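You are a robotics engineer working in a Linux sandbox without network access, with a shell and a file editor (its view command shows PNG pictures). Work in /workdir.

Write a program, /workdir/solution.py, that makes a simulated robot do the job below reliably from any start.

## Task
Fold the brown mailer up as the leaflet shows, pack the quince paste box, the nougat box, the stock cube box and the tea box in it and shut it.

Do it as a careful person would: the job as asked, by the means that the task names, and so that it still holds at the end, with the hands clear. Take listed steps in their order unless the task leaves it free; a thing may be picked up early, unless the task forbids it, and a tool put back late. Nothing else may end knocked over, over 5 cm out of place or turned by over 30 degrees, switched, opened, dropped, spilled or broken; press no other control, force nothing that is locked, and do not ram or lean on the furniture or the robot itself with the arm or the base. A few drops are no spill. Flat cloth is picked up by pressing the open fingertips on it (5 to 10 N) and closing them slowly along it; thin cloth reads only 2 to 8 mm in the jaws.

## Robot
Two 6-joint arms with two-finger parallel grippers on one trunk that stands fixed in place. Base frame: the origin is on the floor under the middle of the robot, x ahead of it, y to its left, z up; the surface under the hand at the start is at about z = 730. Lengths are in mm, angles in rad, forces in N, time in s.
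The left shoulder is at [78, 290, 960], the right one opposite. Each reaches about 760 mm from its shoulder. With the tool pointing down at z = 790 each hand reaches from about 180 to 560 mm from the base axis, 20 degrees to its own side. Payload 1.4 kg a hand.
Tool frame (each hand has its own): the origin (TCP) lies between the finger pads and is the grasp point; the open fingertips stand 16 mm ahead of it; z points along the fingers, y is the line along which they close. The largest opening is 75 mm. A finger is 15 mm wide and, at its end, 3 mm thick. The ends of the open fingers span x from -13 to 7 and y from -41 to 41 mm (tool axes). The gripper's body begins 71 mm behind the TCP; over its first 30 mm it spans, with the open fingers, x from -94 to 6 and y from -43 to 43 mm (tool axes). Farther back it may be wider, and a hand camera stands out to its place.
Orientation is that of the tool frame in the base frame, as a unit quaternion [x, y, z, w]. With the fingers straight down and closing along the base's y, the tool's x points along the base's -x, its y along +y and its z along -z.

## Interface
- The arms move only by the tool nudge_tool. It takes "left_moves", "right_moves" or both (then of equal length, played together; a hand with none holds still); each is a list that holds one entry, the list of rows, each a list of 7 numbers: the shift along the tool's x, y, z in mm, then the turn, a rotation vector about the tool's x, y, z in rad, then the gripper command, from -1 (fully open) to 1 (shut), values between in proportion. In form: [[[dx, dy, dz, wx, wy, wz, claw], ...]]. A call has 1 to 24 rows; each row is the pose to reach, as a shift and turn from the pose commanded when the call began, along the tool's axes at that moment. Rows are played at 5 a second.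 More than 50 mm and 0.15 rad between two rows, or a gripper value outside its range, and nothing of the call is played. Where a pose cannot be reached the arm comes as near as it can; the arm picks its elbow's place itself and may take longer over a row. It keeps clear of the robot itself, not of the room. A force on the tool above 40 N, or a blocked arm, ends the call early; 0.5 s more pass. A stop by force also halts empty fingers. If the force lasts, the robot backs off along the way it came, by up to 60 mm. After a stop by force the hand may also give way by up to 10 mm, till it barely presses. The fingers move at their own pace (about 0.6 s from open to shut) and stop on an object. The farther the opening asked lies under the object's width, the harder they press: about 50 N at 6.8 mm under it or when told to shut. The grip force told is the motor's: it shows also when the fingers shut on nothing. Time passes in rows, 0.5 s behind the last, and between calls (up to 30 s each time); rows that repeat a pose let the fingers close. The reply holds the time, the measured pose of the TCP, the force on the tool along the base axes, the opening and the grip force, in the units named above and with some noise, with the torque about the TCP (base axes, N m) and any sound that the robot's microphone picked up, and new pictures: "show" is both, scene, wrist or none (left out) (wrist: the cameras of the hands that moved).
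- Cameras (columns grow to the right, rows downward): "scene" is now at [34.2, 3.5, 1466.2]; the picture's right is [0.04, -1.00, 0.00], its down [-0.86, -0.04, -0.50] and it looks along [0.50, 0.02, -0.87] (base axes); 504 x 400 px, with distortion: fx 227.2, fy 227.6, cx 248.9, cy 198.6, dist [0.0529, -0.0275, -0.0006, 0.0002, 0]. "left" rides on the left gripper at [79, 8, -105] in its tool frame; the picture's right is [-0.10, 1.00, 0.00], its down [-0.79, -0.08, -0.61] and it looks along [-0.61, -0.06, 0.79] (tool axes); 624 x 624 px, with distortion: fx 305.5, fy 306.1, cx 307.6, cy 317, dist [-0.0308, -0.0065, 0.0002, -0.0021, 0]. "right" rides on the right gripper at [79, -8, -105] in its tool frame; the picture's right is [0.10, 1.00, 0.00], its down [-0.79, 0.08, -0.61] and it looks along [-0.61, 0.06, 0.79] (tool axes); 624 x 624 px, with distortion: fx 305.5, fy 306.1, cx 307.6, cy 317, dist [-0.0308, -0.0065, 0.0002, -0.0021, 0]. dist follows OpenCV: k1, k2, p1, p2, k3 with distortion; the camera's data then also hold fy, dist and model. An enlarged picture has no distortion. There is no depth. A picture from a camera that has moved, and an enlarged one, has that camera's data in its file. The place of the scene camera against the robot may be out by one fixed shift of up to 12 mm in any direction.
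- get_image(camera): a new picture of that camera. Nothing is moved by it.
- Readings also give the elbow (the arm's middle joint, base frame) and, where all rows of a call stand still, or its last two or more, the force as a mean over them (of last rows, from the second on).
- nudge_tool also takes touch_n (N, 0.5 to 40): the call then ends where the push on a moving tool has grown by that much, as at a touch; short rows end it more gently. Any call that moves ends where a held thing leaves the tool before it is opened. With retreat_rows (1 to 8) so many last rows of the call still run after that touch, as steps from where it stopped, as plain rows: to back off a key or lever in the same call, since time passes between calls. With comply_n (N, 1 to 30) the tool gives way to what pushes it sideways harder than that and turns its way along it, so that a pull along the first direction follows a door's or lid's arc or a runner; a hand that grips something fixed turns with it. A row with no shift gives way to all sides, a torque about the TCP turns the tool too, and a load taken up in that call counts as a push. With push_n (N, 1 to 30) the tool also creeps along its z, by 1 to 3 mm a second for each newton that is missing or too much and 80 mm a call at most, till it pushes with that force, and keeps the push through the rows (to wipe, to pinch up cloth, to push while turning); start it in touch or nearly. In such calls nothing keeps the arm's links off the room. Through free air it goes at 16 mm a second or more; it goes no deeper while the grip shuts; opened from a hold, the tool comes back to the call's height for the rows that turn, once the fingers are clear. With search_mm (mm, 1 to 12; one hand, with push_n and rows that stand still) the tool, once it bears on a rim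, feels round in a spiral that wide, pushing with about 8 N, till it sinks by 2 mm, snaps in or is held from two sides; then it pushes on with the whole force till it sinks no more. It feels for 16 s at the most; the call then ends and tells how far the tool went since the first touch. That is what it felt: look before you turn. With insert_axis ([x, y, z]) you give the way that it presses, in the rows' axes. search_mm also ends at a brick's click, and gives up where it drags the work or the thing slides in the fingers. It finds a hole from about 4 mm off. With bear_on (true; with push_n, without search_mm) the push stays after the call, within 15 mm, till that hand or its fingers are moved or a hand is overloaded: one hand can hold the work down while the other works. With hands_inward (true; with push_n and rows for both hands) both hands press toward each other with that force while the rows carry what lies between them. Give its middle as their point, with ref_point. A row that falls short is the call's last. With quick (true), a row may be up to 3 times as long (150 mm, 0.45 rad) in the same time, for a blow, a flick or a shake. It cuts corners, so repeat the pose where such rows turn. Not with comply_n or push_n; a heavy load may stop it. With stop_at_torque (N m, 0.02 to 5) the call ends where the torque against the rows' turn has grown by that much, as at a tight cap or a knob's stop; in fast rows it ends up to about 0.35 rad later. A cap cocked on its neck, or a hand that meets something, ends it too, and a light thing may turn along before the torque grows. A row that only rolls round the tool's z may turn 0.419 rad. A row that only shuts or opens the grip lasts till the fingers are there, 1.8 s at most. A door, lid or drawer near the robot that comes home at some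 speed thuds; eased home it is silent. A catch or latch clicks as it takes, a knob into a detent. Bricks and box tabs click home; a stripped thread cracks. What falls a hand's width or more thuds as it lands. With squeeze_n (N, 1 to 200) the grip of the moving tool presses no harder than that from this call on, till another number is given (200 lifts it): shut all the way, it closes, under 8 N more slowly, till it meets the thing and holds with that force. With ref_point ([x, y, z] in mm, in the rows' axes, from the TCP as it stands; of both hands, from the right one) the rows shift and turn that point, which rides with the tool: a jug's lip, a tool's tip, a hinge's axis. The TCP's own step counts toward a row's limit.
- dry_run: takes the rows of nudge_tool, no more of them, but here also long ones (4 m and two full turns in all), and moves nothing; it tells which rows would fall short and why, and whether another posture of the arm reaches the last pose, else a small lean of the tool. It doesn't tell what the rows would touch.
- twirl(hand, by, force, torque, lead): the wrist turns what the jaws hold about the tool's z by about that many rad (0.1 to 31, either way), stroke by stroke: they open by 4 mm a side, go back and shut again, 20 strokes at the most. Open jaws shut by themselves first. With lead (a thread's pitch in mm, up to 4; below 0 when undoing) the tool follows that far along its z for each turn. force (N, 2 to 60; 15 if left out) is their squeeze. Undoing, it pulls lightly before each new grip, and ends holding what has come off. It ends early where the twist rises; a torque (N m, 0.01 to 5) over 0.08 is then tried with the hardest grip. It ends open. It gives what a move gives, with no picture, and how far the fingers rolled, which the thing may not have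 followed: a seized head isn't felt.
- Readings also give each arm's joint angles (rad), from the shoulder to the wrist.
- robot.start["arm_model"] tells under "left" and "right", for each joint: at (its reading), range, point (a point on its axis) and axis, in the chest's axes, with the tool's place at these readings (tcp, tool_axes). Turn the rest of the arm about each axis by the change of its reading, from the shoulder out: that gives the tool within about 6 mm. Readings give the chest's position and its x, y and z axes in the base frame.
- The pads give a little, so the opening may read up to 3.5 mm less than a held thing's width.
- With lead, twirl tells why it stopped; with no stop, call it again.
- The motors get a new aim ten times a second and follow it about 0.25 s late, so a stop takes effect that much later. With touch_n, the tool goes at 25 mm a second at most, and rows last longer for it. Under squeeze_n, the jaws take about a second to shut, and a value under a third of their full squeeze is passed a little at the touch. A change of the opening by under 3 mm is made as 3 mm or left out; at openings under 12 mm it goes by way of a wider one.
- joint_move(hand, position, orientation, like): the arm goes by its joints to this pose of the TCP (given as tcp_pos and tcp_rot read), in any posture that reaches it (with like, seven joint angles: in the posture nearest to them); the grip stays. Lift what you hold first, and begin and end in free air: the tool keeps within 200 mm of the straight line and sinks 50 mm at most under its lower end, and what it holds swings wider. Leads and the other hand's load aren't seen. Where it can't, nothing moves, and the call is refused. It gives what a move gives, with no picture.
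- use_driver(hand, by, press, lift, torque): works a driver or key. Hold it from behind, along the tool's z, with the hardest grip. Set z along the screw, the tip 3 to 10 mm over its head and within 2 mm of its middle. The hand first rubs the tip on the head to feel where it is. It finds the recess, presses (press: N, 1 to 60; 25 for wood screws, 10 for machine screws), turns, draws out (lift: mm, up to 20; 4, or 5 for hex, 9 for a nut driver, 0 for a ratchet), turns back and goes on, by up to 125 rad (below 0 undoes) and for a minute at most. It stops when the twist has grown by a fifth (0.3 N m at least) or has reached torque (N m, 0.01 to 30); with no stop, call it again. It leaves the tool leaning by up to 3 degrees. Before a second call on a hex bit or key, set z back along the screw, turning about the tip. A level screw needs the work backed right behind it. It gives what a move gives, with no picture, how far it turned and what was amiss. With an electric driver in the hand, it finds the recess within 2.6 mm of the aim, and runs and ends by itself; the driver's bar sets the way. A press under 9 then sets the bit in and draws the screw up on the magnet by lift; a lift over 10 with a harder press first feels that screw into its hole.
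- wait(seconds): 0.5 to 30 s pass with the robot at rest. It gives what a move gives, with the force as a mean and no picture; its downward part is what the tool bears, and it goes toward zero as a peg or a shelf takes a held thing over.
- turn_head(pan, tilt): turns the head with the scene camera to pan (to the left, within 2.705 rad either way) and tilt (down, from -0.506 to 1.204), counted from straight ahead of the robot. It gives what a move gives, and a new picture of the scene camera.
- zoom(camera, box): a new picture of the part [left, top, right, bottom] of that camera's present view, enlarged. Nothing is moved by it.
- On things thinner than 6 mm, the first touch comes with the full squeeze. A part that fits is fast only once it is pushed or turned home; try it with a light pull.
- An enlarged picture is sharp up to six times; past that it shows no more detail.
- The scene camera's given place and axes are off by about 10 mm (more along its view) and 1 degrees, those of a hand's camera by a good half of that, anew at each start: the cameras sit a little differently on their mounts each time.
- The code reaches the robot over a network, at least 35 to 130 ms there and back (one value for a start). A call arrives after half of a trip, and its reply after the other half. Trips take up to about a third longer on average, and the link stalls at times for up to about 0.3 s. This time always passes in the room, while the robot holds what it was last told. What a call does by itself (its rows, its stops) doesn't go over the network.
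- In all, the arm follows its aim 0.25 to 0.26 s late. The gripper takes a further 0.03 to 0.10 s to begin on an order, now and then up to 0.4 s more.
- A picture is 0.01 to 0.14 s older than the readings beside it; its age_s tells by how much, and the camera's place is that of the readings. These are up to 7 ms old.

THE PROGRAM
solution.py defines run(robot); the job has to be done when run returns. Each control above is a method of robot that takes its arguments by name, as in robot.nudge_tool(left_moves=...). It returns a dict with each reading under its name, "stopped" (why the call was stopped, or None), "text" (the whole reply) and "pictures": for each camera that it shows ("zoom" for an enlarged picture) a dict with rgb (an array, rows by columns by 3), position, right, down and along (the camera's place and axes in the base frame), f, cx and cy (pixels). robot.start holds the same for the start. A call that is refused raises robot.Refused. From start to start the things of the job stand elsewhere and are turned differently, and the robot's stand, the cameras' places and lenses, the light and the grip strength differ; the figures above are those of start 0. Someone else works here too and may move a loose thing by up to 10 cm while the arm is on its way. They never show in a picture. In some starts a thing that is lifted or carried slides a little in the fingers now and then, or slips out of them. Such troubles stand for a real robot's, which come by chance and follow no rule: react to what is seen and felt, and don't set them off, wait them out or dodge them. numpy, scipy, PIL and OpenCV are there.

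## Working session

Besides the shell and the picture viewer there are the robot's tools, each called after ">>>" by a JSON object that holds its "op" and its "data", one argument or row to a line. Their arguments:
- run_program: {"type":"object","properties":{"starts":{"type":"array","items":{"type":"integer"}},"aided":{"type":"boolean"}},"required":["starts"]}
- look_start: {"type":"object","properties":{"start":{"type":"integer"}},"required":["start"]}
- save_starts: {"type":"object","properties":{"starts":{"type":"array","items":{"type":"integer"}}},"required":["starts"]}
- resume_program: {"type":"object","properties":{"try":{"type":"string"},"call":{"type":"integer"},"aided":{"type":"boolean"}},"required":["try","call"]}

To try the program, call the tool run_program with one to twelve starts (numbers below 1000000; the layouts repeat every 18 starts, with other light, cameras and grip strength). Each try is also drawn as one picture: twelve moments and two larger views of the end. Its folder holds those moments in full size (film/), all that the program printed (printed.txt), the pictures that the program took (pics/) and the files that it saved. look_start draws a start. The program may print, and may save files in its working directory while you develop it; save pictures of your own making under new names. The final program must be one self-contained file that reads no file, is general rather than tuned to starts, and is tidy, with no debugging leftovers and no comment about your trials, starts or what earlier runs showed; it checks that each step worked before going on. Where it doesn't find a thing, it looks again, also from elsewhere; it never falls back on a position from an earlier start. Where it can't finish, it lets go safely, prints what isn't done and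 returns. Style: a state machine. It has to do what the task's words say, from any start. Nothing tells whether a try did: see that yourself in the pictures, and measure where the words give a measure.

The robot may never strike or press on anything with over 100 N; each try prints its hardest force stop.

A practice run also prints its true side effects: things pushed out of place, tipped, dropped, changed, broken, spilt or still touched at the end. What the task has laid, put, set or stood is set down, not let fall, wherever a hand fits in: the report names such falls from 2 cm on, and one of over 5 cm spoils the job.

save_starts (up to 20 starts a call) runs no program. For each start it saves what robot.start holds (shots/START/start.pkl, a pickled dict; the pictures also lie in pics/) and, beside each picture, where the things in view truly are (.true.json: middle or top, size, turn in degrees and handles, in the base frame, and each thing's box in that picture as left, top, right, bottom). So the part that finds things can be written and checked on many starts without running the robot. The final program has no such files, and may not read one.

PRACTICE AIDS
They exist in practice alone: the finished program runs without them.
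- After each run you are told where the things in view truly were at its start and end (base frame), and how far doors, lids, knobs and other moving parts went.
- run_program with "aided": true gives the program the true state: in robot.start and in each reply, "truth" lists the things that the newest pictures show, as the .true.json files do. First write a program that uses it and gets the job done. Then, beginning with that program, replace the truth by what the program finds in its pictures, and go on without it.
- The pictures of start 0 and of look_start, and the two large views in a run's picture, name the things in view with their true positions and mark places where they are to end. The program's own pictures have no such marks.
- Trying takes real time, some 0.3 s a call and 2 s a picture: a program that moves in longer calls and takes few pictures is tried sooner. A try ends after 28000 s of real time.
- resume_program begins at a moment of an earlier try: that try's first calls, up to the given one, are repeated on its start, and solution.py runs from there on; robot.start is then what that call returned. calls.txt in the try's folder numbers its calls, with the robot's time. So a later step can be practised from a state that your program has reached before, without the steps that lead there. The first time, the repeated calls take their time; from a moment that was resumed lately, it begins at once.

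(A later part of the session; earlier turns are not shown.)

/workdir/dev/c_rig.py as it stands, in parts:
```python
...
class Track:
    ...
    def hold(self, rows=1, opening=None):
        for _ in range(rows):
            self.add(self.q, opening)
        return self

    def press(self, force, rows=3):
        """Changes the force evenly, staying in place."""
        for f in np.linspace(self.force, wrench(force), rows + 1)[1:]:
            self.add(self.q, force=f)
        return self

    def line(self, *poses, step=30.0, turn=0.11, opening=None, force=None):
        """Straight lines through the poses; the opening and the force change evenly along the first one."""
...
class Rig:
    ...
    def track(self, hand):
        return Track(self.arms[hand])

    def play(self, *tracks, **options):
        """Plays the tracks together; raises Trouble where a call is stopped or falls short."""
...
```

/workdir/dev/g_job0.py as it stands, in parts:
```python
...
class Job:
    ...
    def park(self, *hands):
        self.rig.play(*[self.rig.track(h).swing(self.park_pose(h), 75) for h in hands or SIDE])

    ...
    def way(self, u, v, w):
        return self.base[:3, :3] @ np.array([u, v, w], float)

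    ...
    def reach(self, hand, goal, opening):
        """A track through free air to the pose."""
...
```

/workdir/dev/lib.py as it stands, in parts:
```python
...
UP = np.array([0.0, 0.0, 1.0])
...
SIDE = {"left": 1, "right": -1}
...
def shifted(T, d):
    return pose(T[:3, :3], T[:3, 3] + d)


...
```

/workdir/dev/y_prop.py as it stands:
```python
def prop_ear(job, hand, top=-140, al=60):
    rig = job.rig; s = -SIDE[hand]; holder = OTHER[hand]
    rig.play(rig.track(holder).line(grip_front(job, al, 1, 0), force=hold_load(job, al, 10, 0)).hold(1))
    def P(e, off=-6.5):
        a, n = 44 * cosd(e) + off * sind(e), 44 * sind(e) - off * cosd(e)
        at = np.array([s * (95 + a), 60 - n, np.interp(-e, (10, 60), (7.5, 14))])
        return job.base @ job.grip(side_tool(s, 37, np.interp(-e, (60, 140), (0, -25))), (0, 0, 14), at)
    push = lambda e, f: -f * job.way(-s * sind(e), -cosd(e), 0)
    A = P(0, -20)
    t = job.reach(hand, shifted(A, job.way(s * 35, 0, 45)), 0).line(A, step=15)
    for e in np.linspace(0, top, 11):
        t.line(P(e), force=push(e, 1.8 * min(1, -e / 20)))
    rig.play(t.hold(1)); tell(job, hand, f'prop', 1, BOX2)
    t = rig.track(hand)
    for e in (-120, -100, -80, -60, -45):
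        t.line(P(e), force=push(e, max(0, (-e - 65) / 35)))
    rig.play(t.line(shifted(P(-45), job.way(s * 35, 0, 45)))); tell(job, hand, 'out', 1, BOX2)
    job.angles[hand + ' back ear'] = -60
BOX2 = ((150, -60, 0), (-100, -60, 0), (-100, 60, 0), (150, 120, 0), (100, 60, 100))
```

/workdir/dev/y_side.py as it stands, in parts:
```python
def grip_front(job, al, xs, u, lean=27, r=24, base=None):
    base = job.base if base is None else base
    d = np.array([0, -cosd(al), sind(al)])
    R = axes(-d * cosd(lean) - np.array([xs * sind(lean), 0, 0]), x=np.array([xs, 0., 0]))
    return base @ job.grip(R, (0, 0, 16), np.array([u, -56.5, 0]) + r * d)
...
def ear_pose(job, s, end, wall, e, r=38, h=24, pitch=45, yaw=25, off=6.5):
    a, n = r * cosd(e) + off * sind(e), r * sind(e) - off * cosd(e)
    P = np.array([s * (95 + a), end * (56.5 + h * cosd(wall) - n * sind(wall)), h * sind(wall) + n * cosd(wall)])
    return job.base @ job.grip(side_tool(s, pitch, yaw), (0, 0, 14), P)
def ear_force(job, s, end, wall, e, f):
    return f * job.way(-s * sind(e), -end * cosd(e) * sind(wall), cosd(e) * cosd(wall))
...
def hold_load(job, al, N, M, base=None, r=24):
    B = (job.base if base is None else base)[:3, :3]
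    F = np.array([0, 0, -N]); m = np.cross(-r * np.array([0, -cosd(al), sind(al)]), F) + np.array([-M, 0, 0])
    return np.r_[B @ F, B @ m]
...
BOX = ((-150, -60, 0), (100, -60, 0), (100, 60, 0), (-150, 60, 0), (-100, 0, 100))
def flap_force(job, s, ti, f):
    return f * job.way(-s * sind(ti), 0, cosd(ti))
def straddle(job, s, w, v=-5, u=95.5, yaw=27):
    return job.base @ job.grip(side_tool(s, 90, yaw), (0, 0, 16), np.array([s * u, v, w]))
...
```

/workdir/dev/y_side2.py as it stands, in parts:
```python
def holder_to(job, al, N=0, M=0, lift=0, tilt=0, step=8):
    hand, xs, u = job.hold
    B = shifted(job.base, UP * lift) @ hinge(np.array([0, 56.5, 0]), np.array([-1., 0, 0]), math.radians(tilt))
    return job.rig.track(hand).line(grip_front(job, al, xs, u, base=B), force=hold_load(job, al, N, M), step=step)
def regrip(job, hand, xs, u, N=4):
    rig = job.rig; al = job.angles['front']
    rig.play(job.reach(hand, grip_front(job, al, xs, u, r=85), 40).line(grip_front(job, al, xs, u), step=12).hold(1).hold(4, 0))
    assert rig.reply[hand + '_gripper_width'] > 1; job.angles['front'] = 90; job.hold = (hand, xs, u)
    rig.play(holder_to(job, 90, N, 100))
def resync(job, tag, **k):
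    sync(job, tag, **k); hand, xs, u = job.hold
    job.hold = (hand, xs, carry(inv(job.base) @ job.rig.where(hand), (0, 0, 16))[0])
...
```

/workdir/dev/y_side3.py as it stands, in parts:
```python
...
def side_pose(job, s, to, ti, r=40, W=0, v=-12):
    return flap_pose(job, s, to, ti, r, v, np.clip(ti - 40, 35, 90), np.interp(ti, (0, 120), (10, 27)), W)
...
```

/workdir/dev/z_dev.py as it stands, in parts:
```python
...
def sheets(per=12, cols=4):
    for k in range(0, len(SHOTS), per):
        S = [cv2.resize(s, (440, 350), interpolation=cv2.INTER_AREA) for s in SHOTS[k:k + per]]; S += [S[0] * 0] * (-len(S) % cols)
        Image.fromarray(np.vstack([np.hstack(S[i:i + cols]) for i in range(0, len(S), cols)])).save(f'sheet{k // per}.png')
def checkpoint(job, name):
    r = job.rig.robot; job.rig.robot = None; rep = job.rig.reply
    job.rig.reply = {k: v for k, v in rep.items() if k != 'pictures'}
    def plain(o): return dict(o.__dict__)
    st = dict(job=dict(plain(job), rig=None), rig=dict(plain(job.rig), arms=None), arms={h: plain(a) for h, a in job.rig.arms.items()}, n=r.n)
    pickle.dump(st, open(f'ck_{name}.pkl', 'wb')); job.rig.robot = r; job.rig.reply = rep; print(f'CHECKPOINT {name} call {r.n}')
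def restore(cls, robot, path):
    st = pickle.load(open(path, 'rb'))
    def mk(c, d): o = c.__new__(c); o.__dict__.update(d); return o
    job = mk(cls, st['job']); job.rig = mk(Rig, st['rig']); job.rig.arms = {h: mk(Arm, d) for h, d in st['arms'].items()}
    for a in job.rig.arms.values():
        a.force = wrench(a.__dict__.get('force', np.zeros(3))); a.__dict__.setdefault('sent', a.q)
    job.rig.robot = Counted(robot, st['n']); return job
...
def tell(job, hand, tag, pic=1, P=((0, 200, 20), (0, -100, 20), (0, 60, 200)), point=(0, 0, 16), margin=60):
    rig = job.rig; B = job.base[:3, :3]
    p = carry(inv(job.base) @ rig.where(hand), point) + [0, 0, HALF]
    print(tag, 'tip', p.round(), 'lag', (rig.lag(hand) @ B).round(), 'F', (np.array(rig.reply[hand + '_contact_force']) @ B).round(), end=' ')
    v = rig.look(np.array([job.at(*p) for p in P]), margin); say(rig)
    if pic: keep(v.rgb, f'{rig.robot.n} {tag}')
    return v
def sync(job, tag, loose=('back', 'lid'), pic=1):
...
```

```bash
cd /workdir/dev; cat > y_side4.py <<'EOF'
def raise_outer(job, hand, r=27):
    rig = job.rig; s = -SIDE[hand]; P = lambda *a, **k: side_pose(job, s, *a, **k)
    A = shifted(P(0, 0, r), UP * 12)
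    rig.play(job.reach(hand, shifted(A, job.way(s * 55, 0, 30)), 0).line(shifted(A, job.way(s * 50, 0, 0)), step=15), holder_to(job, 85, lift=36))
    rig.play(rig.track(hand).line(A, step=12).hold(1))
    rig.play(rig.track(hand).line(P(20, 26, r), step=8), holder_to(job, 82).press(hold_load(job, 82, 13, 80)).hold(1))
    t = rig.track(hand)
    for to in np.arange(25, 91, 5): t.line(P(to, to + min(14, to - 19), r), force=flap_force(job, s, to + 20, 1.9))
    rig.play(t.hold(1)); tell(job, hand, f'outer', 0, BOX)
def fork(job, s, w, W, v=-12, outer=100.5):
    return straddle(job, s, w, v, outer - W / 2)
def roll_inner(job, hand, r=27):
    rig = job.rig; s = -SIDE[hand]; P = lambda *a, **k: side_pose(job, s, *a, **k)
    for ti, W in ((120, 0), (135, 10), (150, 30), (165, 45), (180, 45), (195, 42)):
        rig.play(rig.track(hand).line(P(90, ti, r, W), opening=W, step=8, force=flap_force(job, s, ti, 5)).hold(1))
        if ti > 130: tell(job, hand, f'inner{ti}', ti == 180, BOX)
    for W, w, N in ((38, 42, 7), (35, 32, 7), (31, 22, 6), (22, 16, 5), (14, 12, 5), (7, 10, 4)):
        rig.play(rig.track(hand).line(fork(job, s, w, W, outer=100.5 if W > 10 else 99), opening=W, force=(0, 0, -N), step=4).hold(1))
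        tell(job, hand, f'W{W}', W in (31, 7), BOX); print(rig.reply[hand + '_gripper_width'], rig.reply[hand + '_finger_force'])
EOF
cat > x30.py <<'EOF'
def run(robot):
    job = restore(Job, robot, '/workdir/runs/051_start11/ck_ears.pkl'); rig = job.rig
    try:
        raise_outer(job, 'left'); job.angles['left outer'] = 90
        rig.play(holder_to(job, 91, 13, 350).hold(1))
        resync(job, 'pre', loose=('back', 'lid', 'left outer'))
        checkpoint(job, 'outer')
        roll_inner(job, 'left')
        checkpoint(job, 'squeezed')
        rig.play(rig.track('left').press((0,0,0)).hold(3, 50).line(straddle(job, -1, 100, -12)).hold(1)); job.park('left'); tell(job, 'left', f'out', 1, BOX)
    finally:
        sheets()
EOF
sh build.sh g_job0.py z_dev.py y_roll.py y_side.py y_prop.py y_side2.py y_side3.py y_side4.py x30.py
```

```text
(no output)
```

>>> {"op": "resume_program", "data": {
  "try": "051_start11",
  "call": 128,
  "aided": true
}}

```text
start 11: the program ran to its end; ended at 316 s after 33 calls; force stops 0; side effects: ob box front is still touched; picture: runs/054_start11/film.png
truly, at the start (base frame, mm): brown mailer middle [392.0, 9.0, 731.0], turned -80.0 degrees; quince paste box middle [584.0, 423.0, 739.0], turned 153.0 degrees; brown mailer inside top [396.0, 10.0, 733.0], turned -80.0 degrees; nougat box middle [426.0, -305.0, 739.0], turned -129.0 degrees; stock cube box middle [591.0, 259.0, 739.0], turned -99.0 degrees; tea box middle [580.0, -180.0, 739.0], turned -139.0 degrees; brown mailer left inner wall middle [360.0, 197.0, 731.0], turned to 0.0 degrees (shut 90.0, open 0.0); brown mailer left wall top middle [365.0, 166.0, 731.0], turned to 0.0 degrees (shut 90.0, open 0.0); brown mailer left outer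 wall middle [370.0, 135.0, 731.0], turned to -0.0 degrees (shut 90.0, open 0.0); brown mailer left front ear middle [289.0, 113.0, 731.0], turned to -0.0 degrees (shut 90.0, open 0.0); brown mailer left back ear middle [454.0, 142.0, 731.0], turned to 0.0 degrees (shut 90.0, open 0.0); brown mailer right front ear middle [330.0, -123.0, 731.0], turned to -0.0 degrees (shut 90.0, open 0.0); brown mailer front wall middle [309.0, -5.0, 731.0], turned to 0.0 degrees (shut 90.0, open 0.0); brown mailer right outer wall middle [414.0, -116.0, 731.0], turned to -0.0 degrees (shut 90.0, open 0.0); brown mailer left lid wing middle [541.0, 145.0, 731.0], turned to 0.0 degrees (shut 90.0, open 0.0); brown mailer right wall top middle [419.0, -147.0, 731.0], turned to 0.0 degrees (shut 90.0, open 0.0)
truly, at the end (base frame, mm): brown mailer middle [424.0, -10.0, 732.0], turned -92.0 degrees; quince paste box middle [462.0, 429.0, 739.0], turned -180.0 degrees; brown mailer inside top [428.0, -10.0, 733.0], turned -92.0 degrees; stock cube box middle [323.0, 429.0, 739.0], turned 180.0 degrees; brown mailer front wall middle [368.0, -8.0, 760.0], turned to 92.0 degrees (shut 90.0, open 0.0); brown mailer right front ear middle [364.0, -128.0, 759.0], turned to 0.0 degrees (shut 90.0, open 0.0); brown mailer right outer wall middle [419.0, -137.0, 732.0], turned to 0.3 degrees (shut 90.0, open 0.0); brown mailer back wall middle [483.0, -12.0, 760.0], turned to 83.6 degrees (shut 90.0, open 0.0); brown mailer right wall top middle [418.0, -169.0, 732.0], turned to 0.1 degrees (shut 90.0, open 0.0); brown mailer left front ear middle [396.0, 87.0, 758.0], turned to 88.1 degrees (shut 90.0, open 0.0); brown mailer right back ear middle [502.0, -117.0, 756.0], turned to -67.3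 degrees (shut 90.0, open 0.0); brown mailer lid middle [493.0, -12.0, 843.0], turned to -0.7 degrees (shut 90.0, open 0.0); brown mailer right inner wall middle [417.0, -200.0, 732.0], turned to -0.0 degrees (shut 90.0, open 0.0); brown mailer right lid wing middle [490.0, -120.0, 844.0], turned to 0.1 degrees (shut 90.0, open 0.0); brown mailer left inner wall middle [427.0, 98.0, 794.0], turned to 59.4 degrees (shut 90.0, open 0.0); brown mailer left back ear middle [462.0, 87.0, 761.0], turned to 81.8 degrees (shut 90.0, open 0.0)
truly, parts that move: brown mailer left inner wall turns from 90 (shut) to 0 (open) degrees: 0 at the start, 0 to 111.6 on the way, 59.4 at the end; brown mailer left wall top turns from 90 (shut) to 0 (open) degrees: 0 at the start, 0 to 80.8 on the way, 44.4 at the end; brown mailer left outer wall turns from 90 (shut) to 0 (open) degrees: -0 at the start, -0 to 90.5 on the way, 50.8 at the end; brown mailer left front ear turns from 90 (shut) to 0 (open) degrees: -0 at the start, -0 to 90.2 on the way, 88.1 at the end; brown mailer left back ear turns from 90 (shut) to 0 (open) degrees: 0 at the start, 0 to 90.4 on the way, 81.8 at the end; brown mailer right front ear turns from 90 (shut) to 0 (open) degrees: -0 at the start, -0 to -0 on the way, 0 at the end; brown mailer front wall turns from 90 (shut) to 0 (open) degrees: 0 at the start, 0 to 92.4 on the way, 92 at the end; brown mailer right outer wall turns from 90 (shut) to 0 (open) degrees: -0 at the start, -0 to 0.3 on the way, 0.3 at the end
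outer tip [-93. -13.  90.] lag [ 2. -2. -1.] F [-1. -0. -1.] [133]  [424.0, -10.0, 733.0] -92.0 1 back=79 front=84 Lbe=89 Lfe=89 Linner=4 Louter=87 Ltop=5 Lwing=-1
pre fit [427.6  -9.1] -92.4 moved [9.6 0.5] {'back': 81, 'lid': 2, 'Louter': 91} share 0.79 [135]  [424.0, -10.0, 732.0] -92.0 1 back=82 front=92 Lbe=89 Lfe=89 Linner=4 Louter=87 Ltop=5 Lwing=-1
CHECKPOINT outer call 135
inner135 tip [-80. -17.  83.] lag [ 5. -6. -3.] F [-3. -2.  2.] [138]  [424.0, -10.0, 732.0] -92.0 0 back=82 front=92 Lbe=90 Lfe=90 Linner=13 Louter=90 Ltop=41 Lwing=-1
inner150 tip [-84. -17.  77.] lag [ 6. -5. -3.] F [-1. -2.  4.] [140]  [424.0, -10.0, 732.0] -92.0 0 back=83 front=92 Lbe=90 Lfe=90 Linner=12 Louter=90 Ltop=56 Lwing=-1
inner165 tip [-90. -17.  68.] lag [ 2. -5. -5.] F [1. 1. 3.] [142]  [424.0, -10.0, 732.0] -92.0 0 back=83 front=92 Lbe=89 Lfe=89 Linner=12 Louter=88 Ltop=75 Lwing=-1
inner180 tip [-91. -16.  64.] lag [-1. -5. -2.] F [ 1. -1.  5.] [144]  [424.0, -10.0, 731.0] -92.0 0 back=84 front=92 Lbe=89 Lfe=89 Linner=13 Louter=87 Ltop=81 Lwing=-1
inner195 tip [-91. -16.  63.] lag [-2. -4.  4.] F [ 1. -4. 10.] [146]  [424.0, -10.0, 731.0] -92.0 0 back=84 front=92 Lbe=89 Lfe=89 Linner=14 Louter=87 Ltop=81 Lwing=-1
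W38 tip [-83. -25.  30.] lag [ -1. -13. -13.] F [0. 0. 3.] [148]  [424.0, -10.0, 731.0] -92.0 0 back=84 front=91 Lbe=89 Lfe=89 Linner=61 Louter=87 Ltop=80 Lwing=-1
39.4 0.8
W35 tip [-85. -26.  21.] lag [ -2. -13. -12.] F [1. 1. 2.] [150]  [424.0, -10.0, 731.0] -92.0 0 back=84 front=91 Lbe=89 Lfe=89 Linner=71 Louter=88 Ltop=79 Lwing=-1 Rbe=-68
36.3 0.9
W31 tip [-87. -27.  13.] lag [ -2. -14. -10.] F [ 2. -1.  2.] [152]  [424.0, -10.0, 731.0] -92.0 0 back=84 front=91 Lbe=89 Lfe=89 Linner=81 Louter=88 Ltop=77 Lwing=-1 Rbe=-68
30.8 0.9
W22 tip [-91. -25.  10.] lag [ -2. -13.  -7.] F [ 1. -1.  4.] [154]  [424.0, -10.0, 731.0] -92.0 0 back=84 front=92 Lbe=89 Lfe=90 Linner=93 Louter=89 Ltop=75 Lwing=-1 Rbe=-68
21.8 1.1
W14 tip [-94. -25.   9.] lag [ -1. -12.  -4.] F [ 1. -2.  9.] [156]  [424.0, -10.0, 731.0] -92.0 0 back=84 front=92 Lbe=90 Lfe=90 Linner=104 Louter=90 Ltop=71 Lwing=-1 Rbe=-68
14.5 5.8
W7 tip [-96. -24.   9.] lag [ -1. -11.  -2.] F [ 2. -1.  8.] [158]  [424.0, -10.0, 731.0] -92.0 0 back=84 front=92 Lbe=90 Lfe=90 Linner=112 Louter=90 Ltop=68 Lwing=-1 Rbe=-68
8.8 21.3
CHECKPOINT squeezed call 158
out tip [-474. -159.  214.] lag [-1. -1. -0.] F [ 2. -1. -1.] [161]  [424.0, -10.0, 732.0] -92.0 0 back=84 front=92 Lbe=82 Lfe=88 Linner=59 Rbe=-67
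```

```bash
cd /workdir/dev; cat >> y_side4.py <<'EOF'
def roll_inner(job, hand, r=30):
    rig = job.rig; s = -SIDE[hand]; P = lambda *a, **k: side_pose(job, s, *a, **k)
    for ti, W in ((120, 0), (135, 10), (150, 30), (165, 45), (180, 45)):
        rig.play(rig.track(hand).line(P(90, ti, r, W), opening=W, step=8, force=flap_force(job, s, ti, 5)).hold(1))
        if ti > 160: tell(job, hand, f'inner{ti}', 0, BOX)
    rig.play(holder_to(job, 85, 13, 250).hold(1)); tell(job, hand, f'eased', 0, BOX)
    for W, w, N in ((42, 52, 8), (40, 44, 6), (36, 34, 4), (31, 24, 3), (22, 18, 2)):
        rig.play(rig.track(hand).line(fork(job, s, w, W), opening=W, force=(0, 0, -N), step=4).hold(1))
        tell(job, hand, f'W{W}', W in (31, 7), BOX)
    checkpoint(job, 'w22')
    for W, w, N in ((16, 16, 2), (13, 14, 2), (10, 13, 2), (7, 13, 2)):
        rig.play(rig.track(hand).line(fork(job, s, w, W, outer=100), opening=W, force=(0, 0, -N), step=4).hold(4))
        tell(job, hand, f'W{W}', W in (31, 7), BOX); print(rig.reply[hand + '_gripper_width'], rig.reply[hand + '_finger_force'])
EOF
cat > x30.py <<'EOF'
def run(robot):
    job = restore(Job, robot, '/workdir/runs/054_start11/ck_outer.pkl'); rig = job.rig
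    try:
        roll_inner(job, 'left')
        checkpoint(job, 'squeezed')
        rig.play(rig.track('left').press((0,0,0)).hold(3, 50).line(straddle(job, -1, 100, -12)).hold(1)); job.park('left'); tell(job, 'left', f'out', 1, BOX)
    finally:
        sheets()
EOF
sh build.sh g_job0.py z_dev.py y_roll.py y_side.py y_prop.py y_side2.py y_side3.py y_side4.py x30.py
```

```text
(no output)
```

>>> {"op": "resume_program", "data": {
  "try": "054_start11",
  "call": 135,
  "aided": true
}}

```text
start 11: the program crashed; ended at 310 s after 20 calls; force stops 0; side effects: ob box front is still touched; ob box left side is still touched; ob box left inner is still touched; picture: runs/055_start11/film.png
truly, at the start (base frame, mm): brown mailer middle [392.0, 9.0, 731.0], turned -80.0 degrees; quince paste box middle [584.0, 423.0, 739.0], turned 153.0 degrees; brown mailer inside top [396.0, 10.0, 733.0], turned -80.0 degrees; nougat box middle [426.0, -305.0, 739.0], turned -129.0 degrees; stock cube box middle [591.0, 259.0, 739.0], turned -99.0 degrees; tea box middle [580.0, -180.0, 739.0], turned -139.0 degrees; brown mailer left inner wall middle [360.0, 197.0, 731.0], turned to 0.0 degrees (shut 90.0, open 0.0); brown mailer left wall top middle [365.0, 166.0, 731.0], turned to 0.0 degrees (shut 90.0, open 0.0); brown mailer left outer wall middle [370.0, 135.0, 731.0], turned to -0.0 degrees (shut 90.0, open 0.0); brown mailer left front ear middle [289.0, 113.0, 731.0], turned to -0.0 degrees (shut 90.0, open 0.0); brown mailer left back ear middle [454.0, 142.0, 731.0], turned to 0.0 degrees (shut 90.0, open 0.0); brown mailer right front ear middle [330.0, -123.0, 731.0], turned to -0.0 degrees (shut 90.0, open 0.0); brown mailer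 front wall middle [309.0, -5.0, 731.0], turned to 0.0 degrees (shut 90.0, open 0.0); brown mailer right outer wall middle [414.0, -116.0, 731.0], turned to -0.0 degrees (shut 90.0, open 0.0); brown mailer left lid wing middle [541.0, 145.0, 731.0], turned to 0.0 degrees (shut 90.0, open 0.0); brown mailer right wall top middle [419.0, -147.0, 731.0], turned to 0.0 degrees (shut 90.0, open 0.0)
truly, at the end (base frame, mm): brown mailer middle [425.0, -10.0, 732.0], turned -92.0 degrees; quince paste box middle [462.0, 429.0, 739.0], turned -180.0 degrees; brown mailer inside top [429.0, -10.0, 733.0], turned -92.0 degrees; stock cube box middle [323.0, 429.0, 739.0], turned 180.0 degrees; brown mailer left front ear middle [394.0, 86.0, 761.0], turned to 89.4 degrees (shut 90.0, open 0.0); brown mailer left inner wall middle [428.0, 78.0, 763.0], turned to 96.9 degrees (shut 90.0, open 0.0); brown mailer left outer wall middle [428.0, 88.0, 761.0], turned to 89.3 degrees (shut 90.0, open 0.0); brown mailer left wall top middle [428.0, 85.0, 790.0], turned to 74.3 degrees (shut 90.0, open 0.0); brown mailer front wall middle [365.0, -8.0, 760.0], turned to 84.5 degrees (shut 90.0, open 0.0); brown mailer left back ear middle [463.0, 84.0, 762.0], turned to 89.4 degrees (shut 90.0, open 0.0); brown mailer right front ear middle [361.0, -128.0, 759.0], turned to 0.0 degrees (shut 90.0, open 0.0); brown mailer right outer wall middle [420.0, -137.0, 732.0], turned to 0.3 degrees (shut 90.0, open 0.0); brown mailer back wall middle [484.0, -12.0, 760.0], turned to 83.6 degrees (shut 90.0, open 0.0); brown mailer left lid wing middle [499.0, 95.0, 844.0], turned to -1.3 degrees (shut 90.0, open 0.0); brown mailer right wall top middle [419.0, -169.0, 732.0], turned to 0.1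 degrees (shut 90.0, open 0.0); brown mailer right back ear middle [503.0, -118.0, 756.0], turned to -66.6 degrees (shut 90.0, open 0.0)
truly, parts that move: brown mailer left inner wall turns from 90 (shut) to 0 (open) degrees: 0 at the start, 0 to 96.9 on the way, 96.9 at the end; brown mailer left wall top turns from 90 (shut) to 0 (open) degrees: 0 at the start, 0 to 91.3 on the way, 74.3 at the end; brown mailer left outer wall turns from 90 (shut) to 0 (open) degrees: -0 at the start, -0 to 90.5 on the way, 89.3 at the end; brown mailer left front ear turns from 90 (shut) to 0 (open) degrees: -0 at the start, -0 to 90.1 on the way, 89.4 at the end; brown mailer left back ear turns from 90 (shut) to 0 (open) degrees: 0 at the start, 0 to 90.8 on the way, 89.4 at the end; brown mailer right front ear turns from 90 (shut) to 0 (open) degrees: -0 at the start, -0 to -0 on the way, 0 at the end; brown mailer front wall turns from 90 (shut) to 0 (open) degrees: 0 at the start, 0 to 92.4 on the way, 84.5 at the end; brown mailer right outer wall turns from 90 (shut) to 0 (open) degrees: -0 at the start, -0 to 0.3 on the way, 0.3 at the end
inner165 tip [-85. -17.  69.] lag [ 4. -5. -6.] F [2. 0. 3.] [140]  [424.0, -10.0, 732.0] -92.0 0 back=84 front=92 Lbe=89 Lfe=90 Linner=11 Louter=89 Ltop=73 Lwing=-1
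inner180 tip [-85. -17.  62.] lag [ 2. -5. -4.] F [ 0. -1.  4.] [142]  [424.0, -10.0, 731.0] -92.0 0 back=84 front=92 Lbe=89 Lfe=90 Linner=22 Louter=89 Ltop=74 Lwing=-1
eased tip [-86. -17.  62.] lag [ 1. -5. -4.] F [-0.  0.  3.] [144]  [424.0, -10.0, 732.0] -92.0 0 back=82 front=85 Lbe=89 Lfe=89 Linner=19 Louter=89 Ltop=78 Lwing=-1
W42 tip [-84. -26.  36.] lag [ -4. -13. -17.] F [0. 0. 2.] [146]  [424.0, -10.0, 732.0] -92.0 0 back=83 front=85 Lbe=89 Lfe=89 Linner=49 Louter=88 Ltop=85 Lwing=-1
W40 tip [-85. -26.  32.] lag [ -5. -14. -13.] F [-1. -1.  2.] [148]  [424.0, -10.0, 732.0] -92.0 0 back=83 front=85 Lbe=89 Lfe=89 Linner=54 Louter=88 Ltop=87 Lwing=-1
W36 tip [-86. -24.  27.] lag [ -4. -11.  -8.] F [ 2. -2.  4.] [150]  [424.0, -10.0, 731.0] -92.0 0 back=84 front=85 Lbe=89 Lfe=89 Linner=57 Louter=88 Ltop=90 Lwing=-1
W31 tip [-87. -21.  21.] lag [-2. -8. -4.] F [-0. -1.  2.] [152]  [424.0, -10.0, 731.0] -92.0 0 back=84 front=85 Lbe=90 Lfe=89 Linner=63 Louter=89 Ltop=91 Lwing=-1
W22 tip [-90. -20.  19.] lag [ 0. -7.  0.] F [ 1. -2.  7.] [154]  [424.0, -10.0, 731.0] -92.0 0 back=84 front=85 Lbe=91 Lfe=90 Linner=76 Louter=90 Ltop=87 Lwing=-1
CHECKPOINT w22 call 154
   <155> stopped in row 5 (left hand): the held thing left the tool; the commanded pose is now the measured one
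Traceback (most recent call last):
  File "solution.py", line 1158, in run
    roll_inner(job, 'left')
    ~~~~~~~~~~^^^^^^^^^^^^^
  File "solution.py", line 1153, in roll_inner
    rig.play(rig.track(hand).line(fork(job, s, w, W, outer=100), opening=W, force=(0, 0, -N), step=4).hold(4))
    ~~~~~~~~^^^^^^^^^^^^^^^^^^^^^^^^^^^^^^^^^^^^^^^^^^^^^^^^^^^^^^^^^^^^^^^^^^^^^^^^^^^^^^^^^^^^^^^^^^^^^^^^^^
  File "solution.py", line 352, in play
    raise Trouble(f"a move was cut short: {self.reply['stopped'] or short[0]}")
<run_path>.Trouble: a move was cut short: stopped in row 5 (left hand): the held thing left the tool; the commanded pose is now the measured one
```

```bash
cd /workdir/dev; cat > x30.py <<'EOF'
def run(robot):
    job = restore(Job, robot, '/workdir/runs/055_start11/ck_w22.pkl'); rig = job.rig; hand = 'left'; s = -1
    try:
        for W, w, N in ((16, 16, 2), (13, 14, 2), (10, 13, 2), (7, 13, 2)):
            for k in range(2):
                try:
                    rig.play(rig.track(hand).line(fork(job, s, w, W, outer=100), opening=W, force=(0, 0, -N), step=4).hold(4)); break
                except Trouble: pass
            tell(job, hand, f'W{W}', W in (10, 7), BOX); print(rig.reply[hand + '_gripper_width'], rig.reply[hand + '_finger_force'])
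        checkpoint(job, 'squeezed')
        rig.play(rig.track('left').press((0,0,0)).hold(3, 50).line(straddle(job, -1, 100, -12)).hold(1)); job.park('left'); tell(job, 'left', f'out', 1, BOX)
    finally:
        sheets()
EOF
sh build.sh g_job0.py z_dev.py y_roll.py y_side.py y_prop.py y_side2.py y_side3.py y_side4.py x30.py
```

```text
(no output)
```

>>> {"op": "resume_program", "data": {
  "try": "055_start11",
  "call": 154,
  "aided": true
}}

```text
start 11: the program ran to its end; ended at 325 s after 13 calls; force stops 0; side effects: ob box front is still touched; picture: runs/056_start11/film.png
truly, at the start (base frame, mm): brown mailer middle [392.0, 9.0, 731.0], turned -80.0 degrees; quince paste box middle [584.0, 423.0, 739.0], turned 153.0 degrees; brown mailer inside top [396.0, 10.0, 733.0], turned -80.0 degrees; nougat box middle [426.0, -305.0, 739.0], turned -129.0 degrees; stock cube box middle [591.0, 259.0, 739.0], turned -99.0 degrees; tea box middle [580.0, -180.0, 739.0], turned -139.0 degrees; brown mailer left inner wall middle [360.0, 197.0, 731.0], turned to 0.0 degrees (shut 90.0, open 0.0); brown mailer left wall top middle [365.0, 166.0, 731.0], turned to 0.0 degrees (shut 90.0, open 0.0); brown mailer left outer wall middle [370.0, 135.0, 731.0], turned to -0.0 degrees (shut 90.0, open 0.0); brown mailer left front ear middle [289.0, 113.0, 731.0], turned to -0.0 degrees (shut 90.0, open 0.0); brown mailer left back ear middle [454.0, 142.0, 731.0], turned to 0.0 degrees (shut 90.0, open 0.0); brown mailer right front ear middle [330.0, -123.0, 731.0], turned to -0.0 degrees (shut 90.0, open 0.0); brown mailer front wall middle [309.0, -5.0, 731.0], turned to 0.0 degrees (shut 90.0, open 0.0); brown mailer right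 outer wall middle [414.0, -116.0, 731.0], turned to -0.0 degrees (shut 90.0, open 0.0); brown mailer left lid wing middle [541.0, 145.0, 731.0], turned to 0.0 degrees (shut 90.0, open 0.0); brown mailer right wall top middle [419.0, -147.0, 731.0], turned to 0.0 degrees (shut 90.0, open 0.0)
truly, at the end (base frame, mm): brown mailer middle [425.0, -10.0, 733.0], turned -92.0 degrees; quince paste box middle [462.0, 429.0, 739.0], turned -180.0 degrees; brown mailer inside top [429.0, -10.0, 734.0], turned -92.0 degrees; stock cube box middle [323.0, 429.0, 739.0], turned 180.0 degrees; brown mailer front wall middle [366.0, -8.0, 760.0], turned to 85.8 degrees (shut 90.0, open 0.0); brown mailer right front ear middle [361.0, -128.0, 759.0], turned to 0.0 degrees (shut 90.0, open 0.0); brown mailer right outer wall middle [420.0, -137.0, 733.0], turned to 0.3 degrees (shut 90.0, open 0.0); brown mailer back wall middle [482.0, -12.0, 762.0], turned to 87.3 degrees (shut 90.0, open 0.0); brown mailer right wall top middle [419.0, -169.0, 733.0], turned to 0.1 degrees (shut 90.0, open 0.0); brown mailer left front ear middle [394.0, 86.0, 761.0], turned to 89.5 degrees (shut 90.0, open 0.0); brown mailer left inner wall middle [427.0, 81.0, 763.0], turned to 98.2 degrees (shut 90.0, open 0.0); brown mailer right back ear middle [501.0, -118.0, 760.0], turned to -67.2 degrees (shut 90.0, open 0.0); brown mailer lid middle [485.0, -12.0, 846.0], turned to -0.6 degrees (shut 90.0, open 0.0); brown mailer left wall top middle [427.0, 85.0, 790.0], turned to 81.0 degrees (shut 90.0, open 0.0); brown mailer right lid wing middle [481.0, -120.0, 847.0], turned to 0.1 degrees (shut 90.0, open 0.0); brown mailer left outer wall middle [428.0, 88.0, 761.0], turned to 89.5 degrees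 (shut 90.0, open 0.0)
truly, parts that move: brown mailer left inner wall turns from 90 (shut) to 0 (open) degrees: 0 at the start, 0 to 103.8 on the way, 98.2 at the end; brown mailer left wall top turns from 90 (shut) to 0 (open) degrees: 0 at the start, 0 to 91.3 on the way, 81 at the end; brown mailer left outer wall turns from 90 (shut) to 0 (open) degrees: -0 at the start, -0 to 90.5 on the way, 89.5 at the end; brown mailer left front ear turns from 90 (shut) to 0 (open) degrees: -0 at the start, -0 to 90.1 on the way, 89.5 at the end; brown mailer left back ear turns from 90 (shut) to 0 (open) degrees: 0 at the start, 0 to 90.8 on the way, 89.5 at the end; brown mailer right front ear turns from 90 (shut) to 0 (open) degrees: -0 at the start, -0 to -0 on the way, 0 at the end; brown mailer front wall turns from 90 (shut) to 0 (open) degrees: 0 at the start, 0 to 92.4 on the way, 85.8 at the end; brown mailer right outer wall turns from 90 (shut) to 0 (open) degrees: -0 at the start, -0 to 0.3 on the way, 0.3 at the end
   <155> stopped in row 5 (left hand): the held thing left the tool; the commanded pose is now the measured one
W16 tip [-93. -18.  18.] lag [-1. -5.  1.] F [ 1. -2.  5.] [157]  [425.0, -11.0, 732.0] -92.0 0 back=84 front=84 Lbe=89 Lfe=89 Linner=97 Louter=89 Ltop=75 Lwing=-1 Rbe=-67
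16.5 2.4
W13 tip [-93. -17.  18.] lag [ 0. -5.  2.] F [-1. -3.  7.] [159]  [425.0, -11.0, 732.0] -92.0 0 back=84 front=84 Lbe=90 Lfe=90 Linner=104 Louter=90 Ltop=70 Lwing=-1 Rbe=-67
13.9 6.3
   <160> stopped in row 2 (left hand): the held thing left the tool; the commanded pose is now the measured one
   <161> heard: click, click
W10 tip [-95. -17.  12.] lag [-0. -5. -2.] F [-0. -1.  3.] [162]  [425.0, -11.0, 732.0] -92.0 0 back=86 front=85 Lbe=90 Lfe=90 Linner=100 Louter=90 Ltop=80 Lwing=-1 Rbe=-67
9.7 0.8
W7 tip [-96. -18.  10.] lag [ 0. -5. -4.] F [ 2. -1.  2.] [164]  [425.0, -10.0, 732.0] -92.0 1 back=87 front=85 Lbe=90 Lfe=90 Linner=99 Louter=90 Ltop=81 Lwing=-1 Rbe=-67
9.0 12.5
CHECKPOINT squeezed call 164
out tip [-474. -156.  215.] lag [-1.  2.  1.] F [ 0.  2. -2.] [167]  [425.0, -10.0, 733.0] -92.0 1 back=87 front=86 Lfe=90 Linner=98 Louter=90 Ltop=81 Rbe=-67
```

```bash
cd /workdir/dev; cat >> y_side4.py <<'EOF'
def soft(rig, make):
    for k in range(3):
        try:
            return rig.play(*make())
        except Trouble as e:
            if 'held thing' not in str(e): raise
def roll_inner(job, hand, r=30):
    rig = job.rig; s = -SIDE[hand]; P = lambda *a, **k: side_pose(job, s, *a, **k)
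    t = rig.track(hand)
    for ti, W in ((120, 0), (135, 10), (150, 30), (165, 45), (180, 45)):
        t.line(P(90, ti, r, W), opening=W, step=6, force=flap_force(job, s, ti, 5))
    rig.play(t.hold(1)); tell(job, hand, f'inner{ti}', 0, BOX)
    for W, w, N in ((42, 52, 8), (40, 44, 6), (36, 34, 4), (31, 24, 3), (22, 18, 2), (14, 15, 2), (10, 13, 2), (7, 13, 2)):
        soft(rig, lambda: [rig.track(hand).line(fork(job, s, w, W), opening=W, force=(0, 0, -N), step=4).hold(1 if W > 20 else 3)])
        if W < 40: tell(job, hand, f'W{W}', W in (7,), BOX)
def fold_ear(job, hand, end, wall, first=0, top=152):
    rig = job.rig; s = -SIDE[hand]
    yaw = lambda e: np.interp(e, (-60, 0, 150), (-10, 0, 35) if end > 0 else (10, 10, 25))
    pitch = lambda e: np.interp(e, (-60, 0), (40, 44)) if end > 0 else np.interp(e, (0, 90), (50, 70))
    P = lambda e, **k: ear_pose(job, s, end, wall, e, r=np.interp(e, (-30, 20), (44, 38)), pitch=pitch(e), yaw=yaw(e), **k)
    A = P(first, off=24)
    t = job.reach(hand, shifted(A, job.way(s * 55, 0, 55)), 0).line(A, step=15)
    for e in np.linspace(first, top, int((top - first) / 15) + 1):
        t.line(P(e), force=ear_force(job, s, end, wall, e, 1.8 * min(1, (e - first) / 20)))
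    rig.play(t.hold(1)); tell(job, hand, f'ear{end}', 1, BOX)
    t = rig.track(hand)
    for e in (135, 115, 95, 75, 60):
        t.line(P(e), force=ear_force(job, s, end, wall, e, max(0, (e - 85) / 40)))
    rig.play(t.line(shifted(P(60), job.way(s * 55, 0, 55)))); tell(job, hand, 'out', 0, BOX)
    job.angles[hand + (' back ear' if end > 0 else ' front ear')] = 80
EOF
cat > x31.py <<'EOF'
def run(robot):
    global BOX
    job = restore(Job, robot, '/workdir/runs/056_start11/ck_squeezed.pkl'); rig = job.rig
    BOX = ((-120, -60, 0), (150, -60, 0), (150, 60, 0), (-120, 60, 0), (100, 0, 100))
    try:
        rig.play(rig.track('left').press((0,0,0)).hold(3, 40).line(straddle(job, -1, 80, -12)).hold(3, 0).line(straddle(job, -1, 62, -12), step=6).line(straddle(job, -1, 58.5, -12), step=2).press((0, 0, -18)).hold(1))
        tell(job, 'left', 'seat', 1, BOX)
        rig.play(rig.track('left').press((0,0,0)).line(straddle(job, -1, 100, -12))); job.park('left'); tell(job, 'left', 'seated', 0, BOX)
        rig.play(holder_to(job, 87).hold(3, 30).line(grip_front(job, 87, 1, job.hold[2], r=90))); job.park('right')
        job.angles.update({'front': 86, 'back': 87, 'left outer': 90, 'left top': 90, 'left inner': 90, 'left front ear': 90, 'left back ear': 90, 'right back ear': -67})
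        sync(job, 'free', ('front', 'back', 'lid', 'right back ear'))
        checkpoint(job, 'one')
        job.angles['front'] = 87
        regrip(job, 'left', -1, -45); rig.play(holder_to(job, 87, 12, 100)); resync(job, 'held')
        fold_ear(job, 'right', 1, 87, first=-67, top=155)
        fold_ear(job, 'right', -1, 87, top=150)
        resync(job, 'ears')
        checkpoint(job, 'ears2')
        raise_outer(job, 'right', 30); job.angles['right outer'] = 90
        rig.play(holder_to(job, 87, 13, 200).hold(1))
        resync(job, 'pre', loose=('back', 'lid', 'right outer'))
        checkpoint(job, 'outer2')
        roll_inner(job, 'right')
        checkpoint(job, 'squeezed2')
    finally:
        sheets()
EOF
sh build.sh g_job0.py z_dev.py y_roll.py y_side.py y_prop.py y_side2.py y_side3.py y_side4.py x31.py
```

```text
(no output)
```

>>> {"op": "resume_program", "data": {
  "try": "056_start11",
  "call": 164,
  "aided": true
}}

```text
start 11: the program crashed; ended at 343 s after 10 calls; force stops 0; side effects: none; picture: runs/057_start11/film.png
truly, at the start (base frame, mm): brown mailer middle [392.0, 9.0, 731.0], turned -80.0 degrees; quince paste box middle [584.0, 423.0, 739.0], turned 153.0 degrees; brown mailer inside top [396.0, 10.0, 733.0], turned -80.0 degrees; nougat box middle [426.0, -305.0, 739.0], turned -129.0 degrees; stock cube box middle [591.0, 259.0, 739.0], turned -99.0 degrees; tea box middle [580.0, -180.0, 739.0], turned -139.0 degrees; brown mailer left inner wall middle [360.0, 197.0, 731.0], turned to 0.0 degrees (shut 90.0, open 0.0); brown mailer left wall top middle [365.0, 166.0, 731.0], turned to 0.0 degrees (shut 90.0, open 0.0); brown mailer left outer wall middle [370.0, 135.0, 731.0], turned to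 -0.0 degrees (shut 90.0, open 0.0); brown mailer left front ear middle [289.0, 113.0, 731.0], turned to -0.0 degrees (shut 90.0, open 0.0); brown mailer left back ear middle [454.0, 142.0, 731.0], turned to 0.0 degrees (shut 90.0, open 0.0); brown mailer right front ear middle [330.0, -123.0, 731.0], turned to -0.0 degrees (shut 90.0, open 0.0); brown mailer front wall middle [309.0, -5.0, 731.0], turned to 0.0 degrees (shut 90.0, open 0.0); brown mailer right outer wall middle [414.0, -116.0, 731.0], turned to -0.0 degrees (shut 90.0, open 0.0); brown mailer left lid wing middle [541.0, 145.0, 731.0], turned to 0.0 degrees (shut 90.0, open 0.0); brown mailer right wall top middle [419.0, -147.0, 731.0], turned to 0.0 degrees (shut 90.0, open 0.0)
truly, at the end (base frame, mm): brown mailer middle [463.0, 19.0, 731.0], turned -94.0 degrees; brown mailer inside top [467.0, 18.0, 733.0], turned -94.0 degrees; nougat box middle [328.0, -437.0, 739.0], turned 180.0 degrees; stock cube box middle [323.0, 429.0, 739.0], turned 180.0 degrees; tea box middle [472.0, -438.0, 739.0], turned -180.0 degrees; brown mailer front wall middle [405.0, 23.0, 760.0], turned to 86.7 degrees (shut 90.0, open 0.0); brown mailer left front ear middle [437.0, 116.0, 760.0], turned to 89.5 degrees (shut 90.0, open 0.0); brown mailer left inner wall middle [469.0, 110.0, 762.0], turned to 98.1 degrees (shut 90.0, open 0.0); brown mailer left wall top middle [470.0, 114.0, 789.0], turned to 81.0 degrees (shut 90.0, open 0.0); brown mailer left outer wall middle [470.0, 117.0, 760.0], turned to 89.5 degrees (shut 90.0, open 0.0); brown mailer right front ear middle [397.0, -97.0, 759.0], turned to 0.0 degrees (shut 90.0, open 0.0); brown mailer left back ear middle [502.0, 111.0, 759.0], turned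 to 89.5 degrees (shut 90.0, open 0.0); brown mailer back wall middle [520.0, 15.0, 760.0], turned to 88.2 degrees (shut 90.0, open 0.0); brown mailer lid middle [523.0, 14.0, 843.0], turned to 0.4 degrees (shut 90.0, open 0.0); brown mailer right outer wall middle [454.0, -108.0, 732.0], turned to 0.3 degrees (shut 90.0, open 0.0); brown mailer left lid wing middle [531.0, 122.0, 844.0], turned to -1.3 degrees (shut 90.0, open 0.0)
truly, parts that move: brown mailer left inner wall turns from 90 (shut) to 0 (open) degrees: 0 at the start, 0 to 103.8 on the way, 98.1 at the end; brown mailer left wall top turns from 90 (shut) to 0 (open) degrees: 0 at the start, 0 to 86.8 on the way, 81 at the end; brown mailer left outer wall turns from 90 (shut) to 0 (open) degrees: -0 at the start, -0 to 90.4 on the way, 89.5 at the end; brown mailer left front ear turns from 90 (shut) to 0 (open) degrees: -0 at the start, -0 to 90 on the way, 89.5 at the end; brown mailer left back ear turns from 90 (shut) to 0 (open) degrees: 0 at the start, 0 to 90.8 on the way, 89.5 at the end; brown mailer right front ear turns from 90 (shut) to 0 (open) degrees: -0 at the start, -0 to -0 on the way, 0 at the end; brown mailer front wall turns from 90 (shut) to 0 (open) degrees: 0 at the start, 0 to 86.7 on the way, 86.7 at the end; brown mailer right outer wall turns from 90 (shut) to 0 (open) degrees: -0 at the start, -0 to 0.3 on the way, 0.3 at the end
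seat tip [-98. -16.  59.] lag [-3. -4. -1.] F [-1. -0. 21.] [166]  [424.0, -10.0, 732.0] -92.0 0 back=88 front=85 Lbe=90 Lfe=90 Linner=98 Louter=90 Ltop=81 Lwing=-1 Rbe=-67
seated tip [-472. -159.  214.] lag [ 0. -1.  0.] F [ 1. -1. -2.] [169]  [424.0, -10.0, 733.0] -92.0 1 back=88 front=86 Lbe=90 Lfe=90 Linner=98 Louter=90 Ltop=81 Rbe=-67
free fit [427.6  -9.1] -92.4 moved [0. 0.] {'front': 86, 'back': 87, 'lid': 2, 'Rbe': -67} share 0.00 [172]  [463.0, 19.0, 731.0] -94.0 0 Lfe=90 Linner=98 Louter=90 Ltop=81 Lwing=-1
CHECKPOINT one call 172
Traceback (most recent call last):
  File "solution.py", line 1198, in run
    regrip(job, 'left', -1, -45); rig.play(holder_to(job, 87, 12, 100)); resync(job, 'held')
    ~~~~~~^^^^^^^^^^^^^^^^^^^^^^
  File "solution.py", line 1052, in regrip
    assert rig.reply[hand + '_gripper_width'] > 1; job.angles['front'] = 90; job.hold = (hand, xs, u)
           ^^^^^^^^^^^^^^^^^^^^^^^^^^^^^^^^^^^^^^
AssertionError
```

View /workdir/runs/057_start11/sheet0.png

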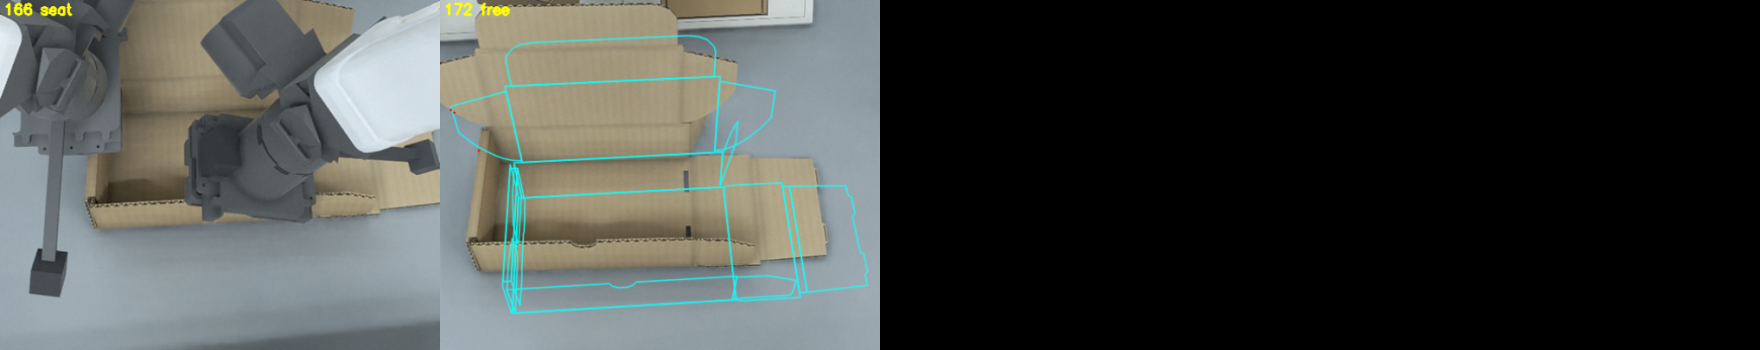

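View /workdir/runs/057_start11/film.png

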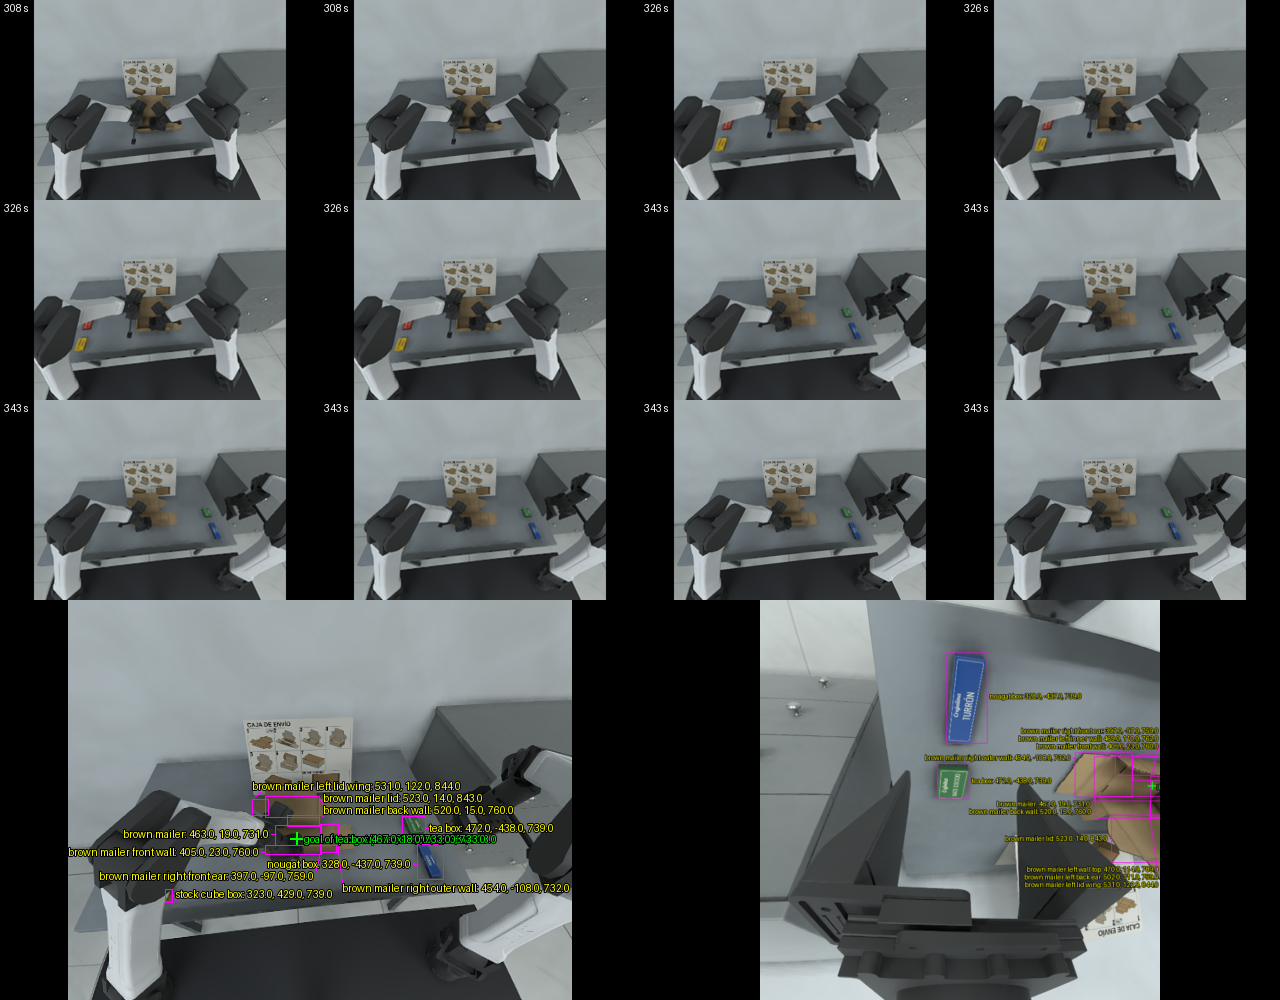

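```bash
cd /workdir; tail -12 runs/057_start11/calls.txt | cut -c1-200; ls runs/057_start11/film
```

```text
163 318.1 s nudge_tool
164 318.2 s zoom
165 323.8 s nudge_tool
166 323.9 s zoom
167 325.7 s nudge_tool
168 329.1 s nudge_tool
169 329.2 s zoom
170 331.6 s nudge_tool
171 335.2 s nudge_tool
172 335.3 s zoom
173 340.8 s nudge_tool
174 343.2 s nudge_tool
00_308s.png
01_308s.png
02_326s.png
03_326s.png
04_326s.png
05_326s.png
06_343s.png
07_343s.png
08_343s.png
09_343s.png
10_343s.png
11_343s.png
```

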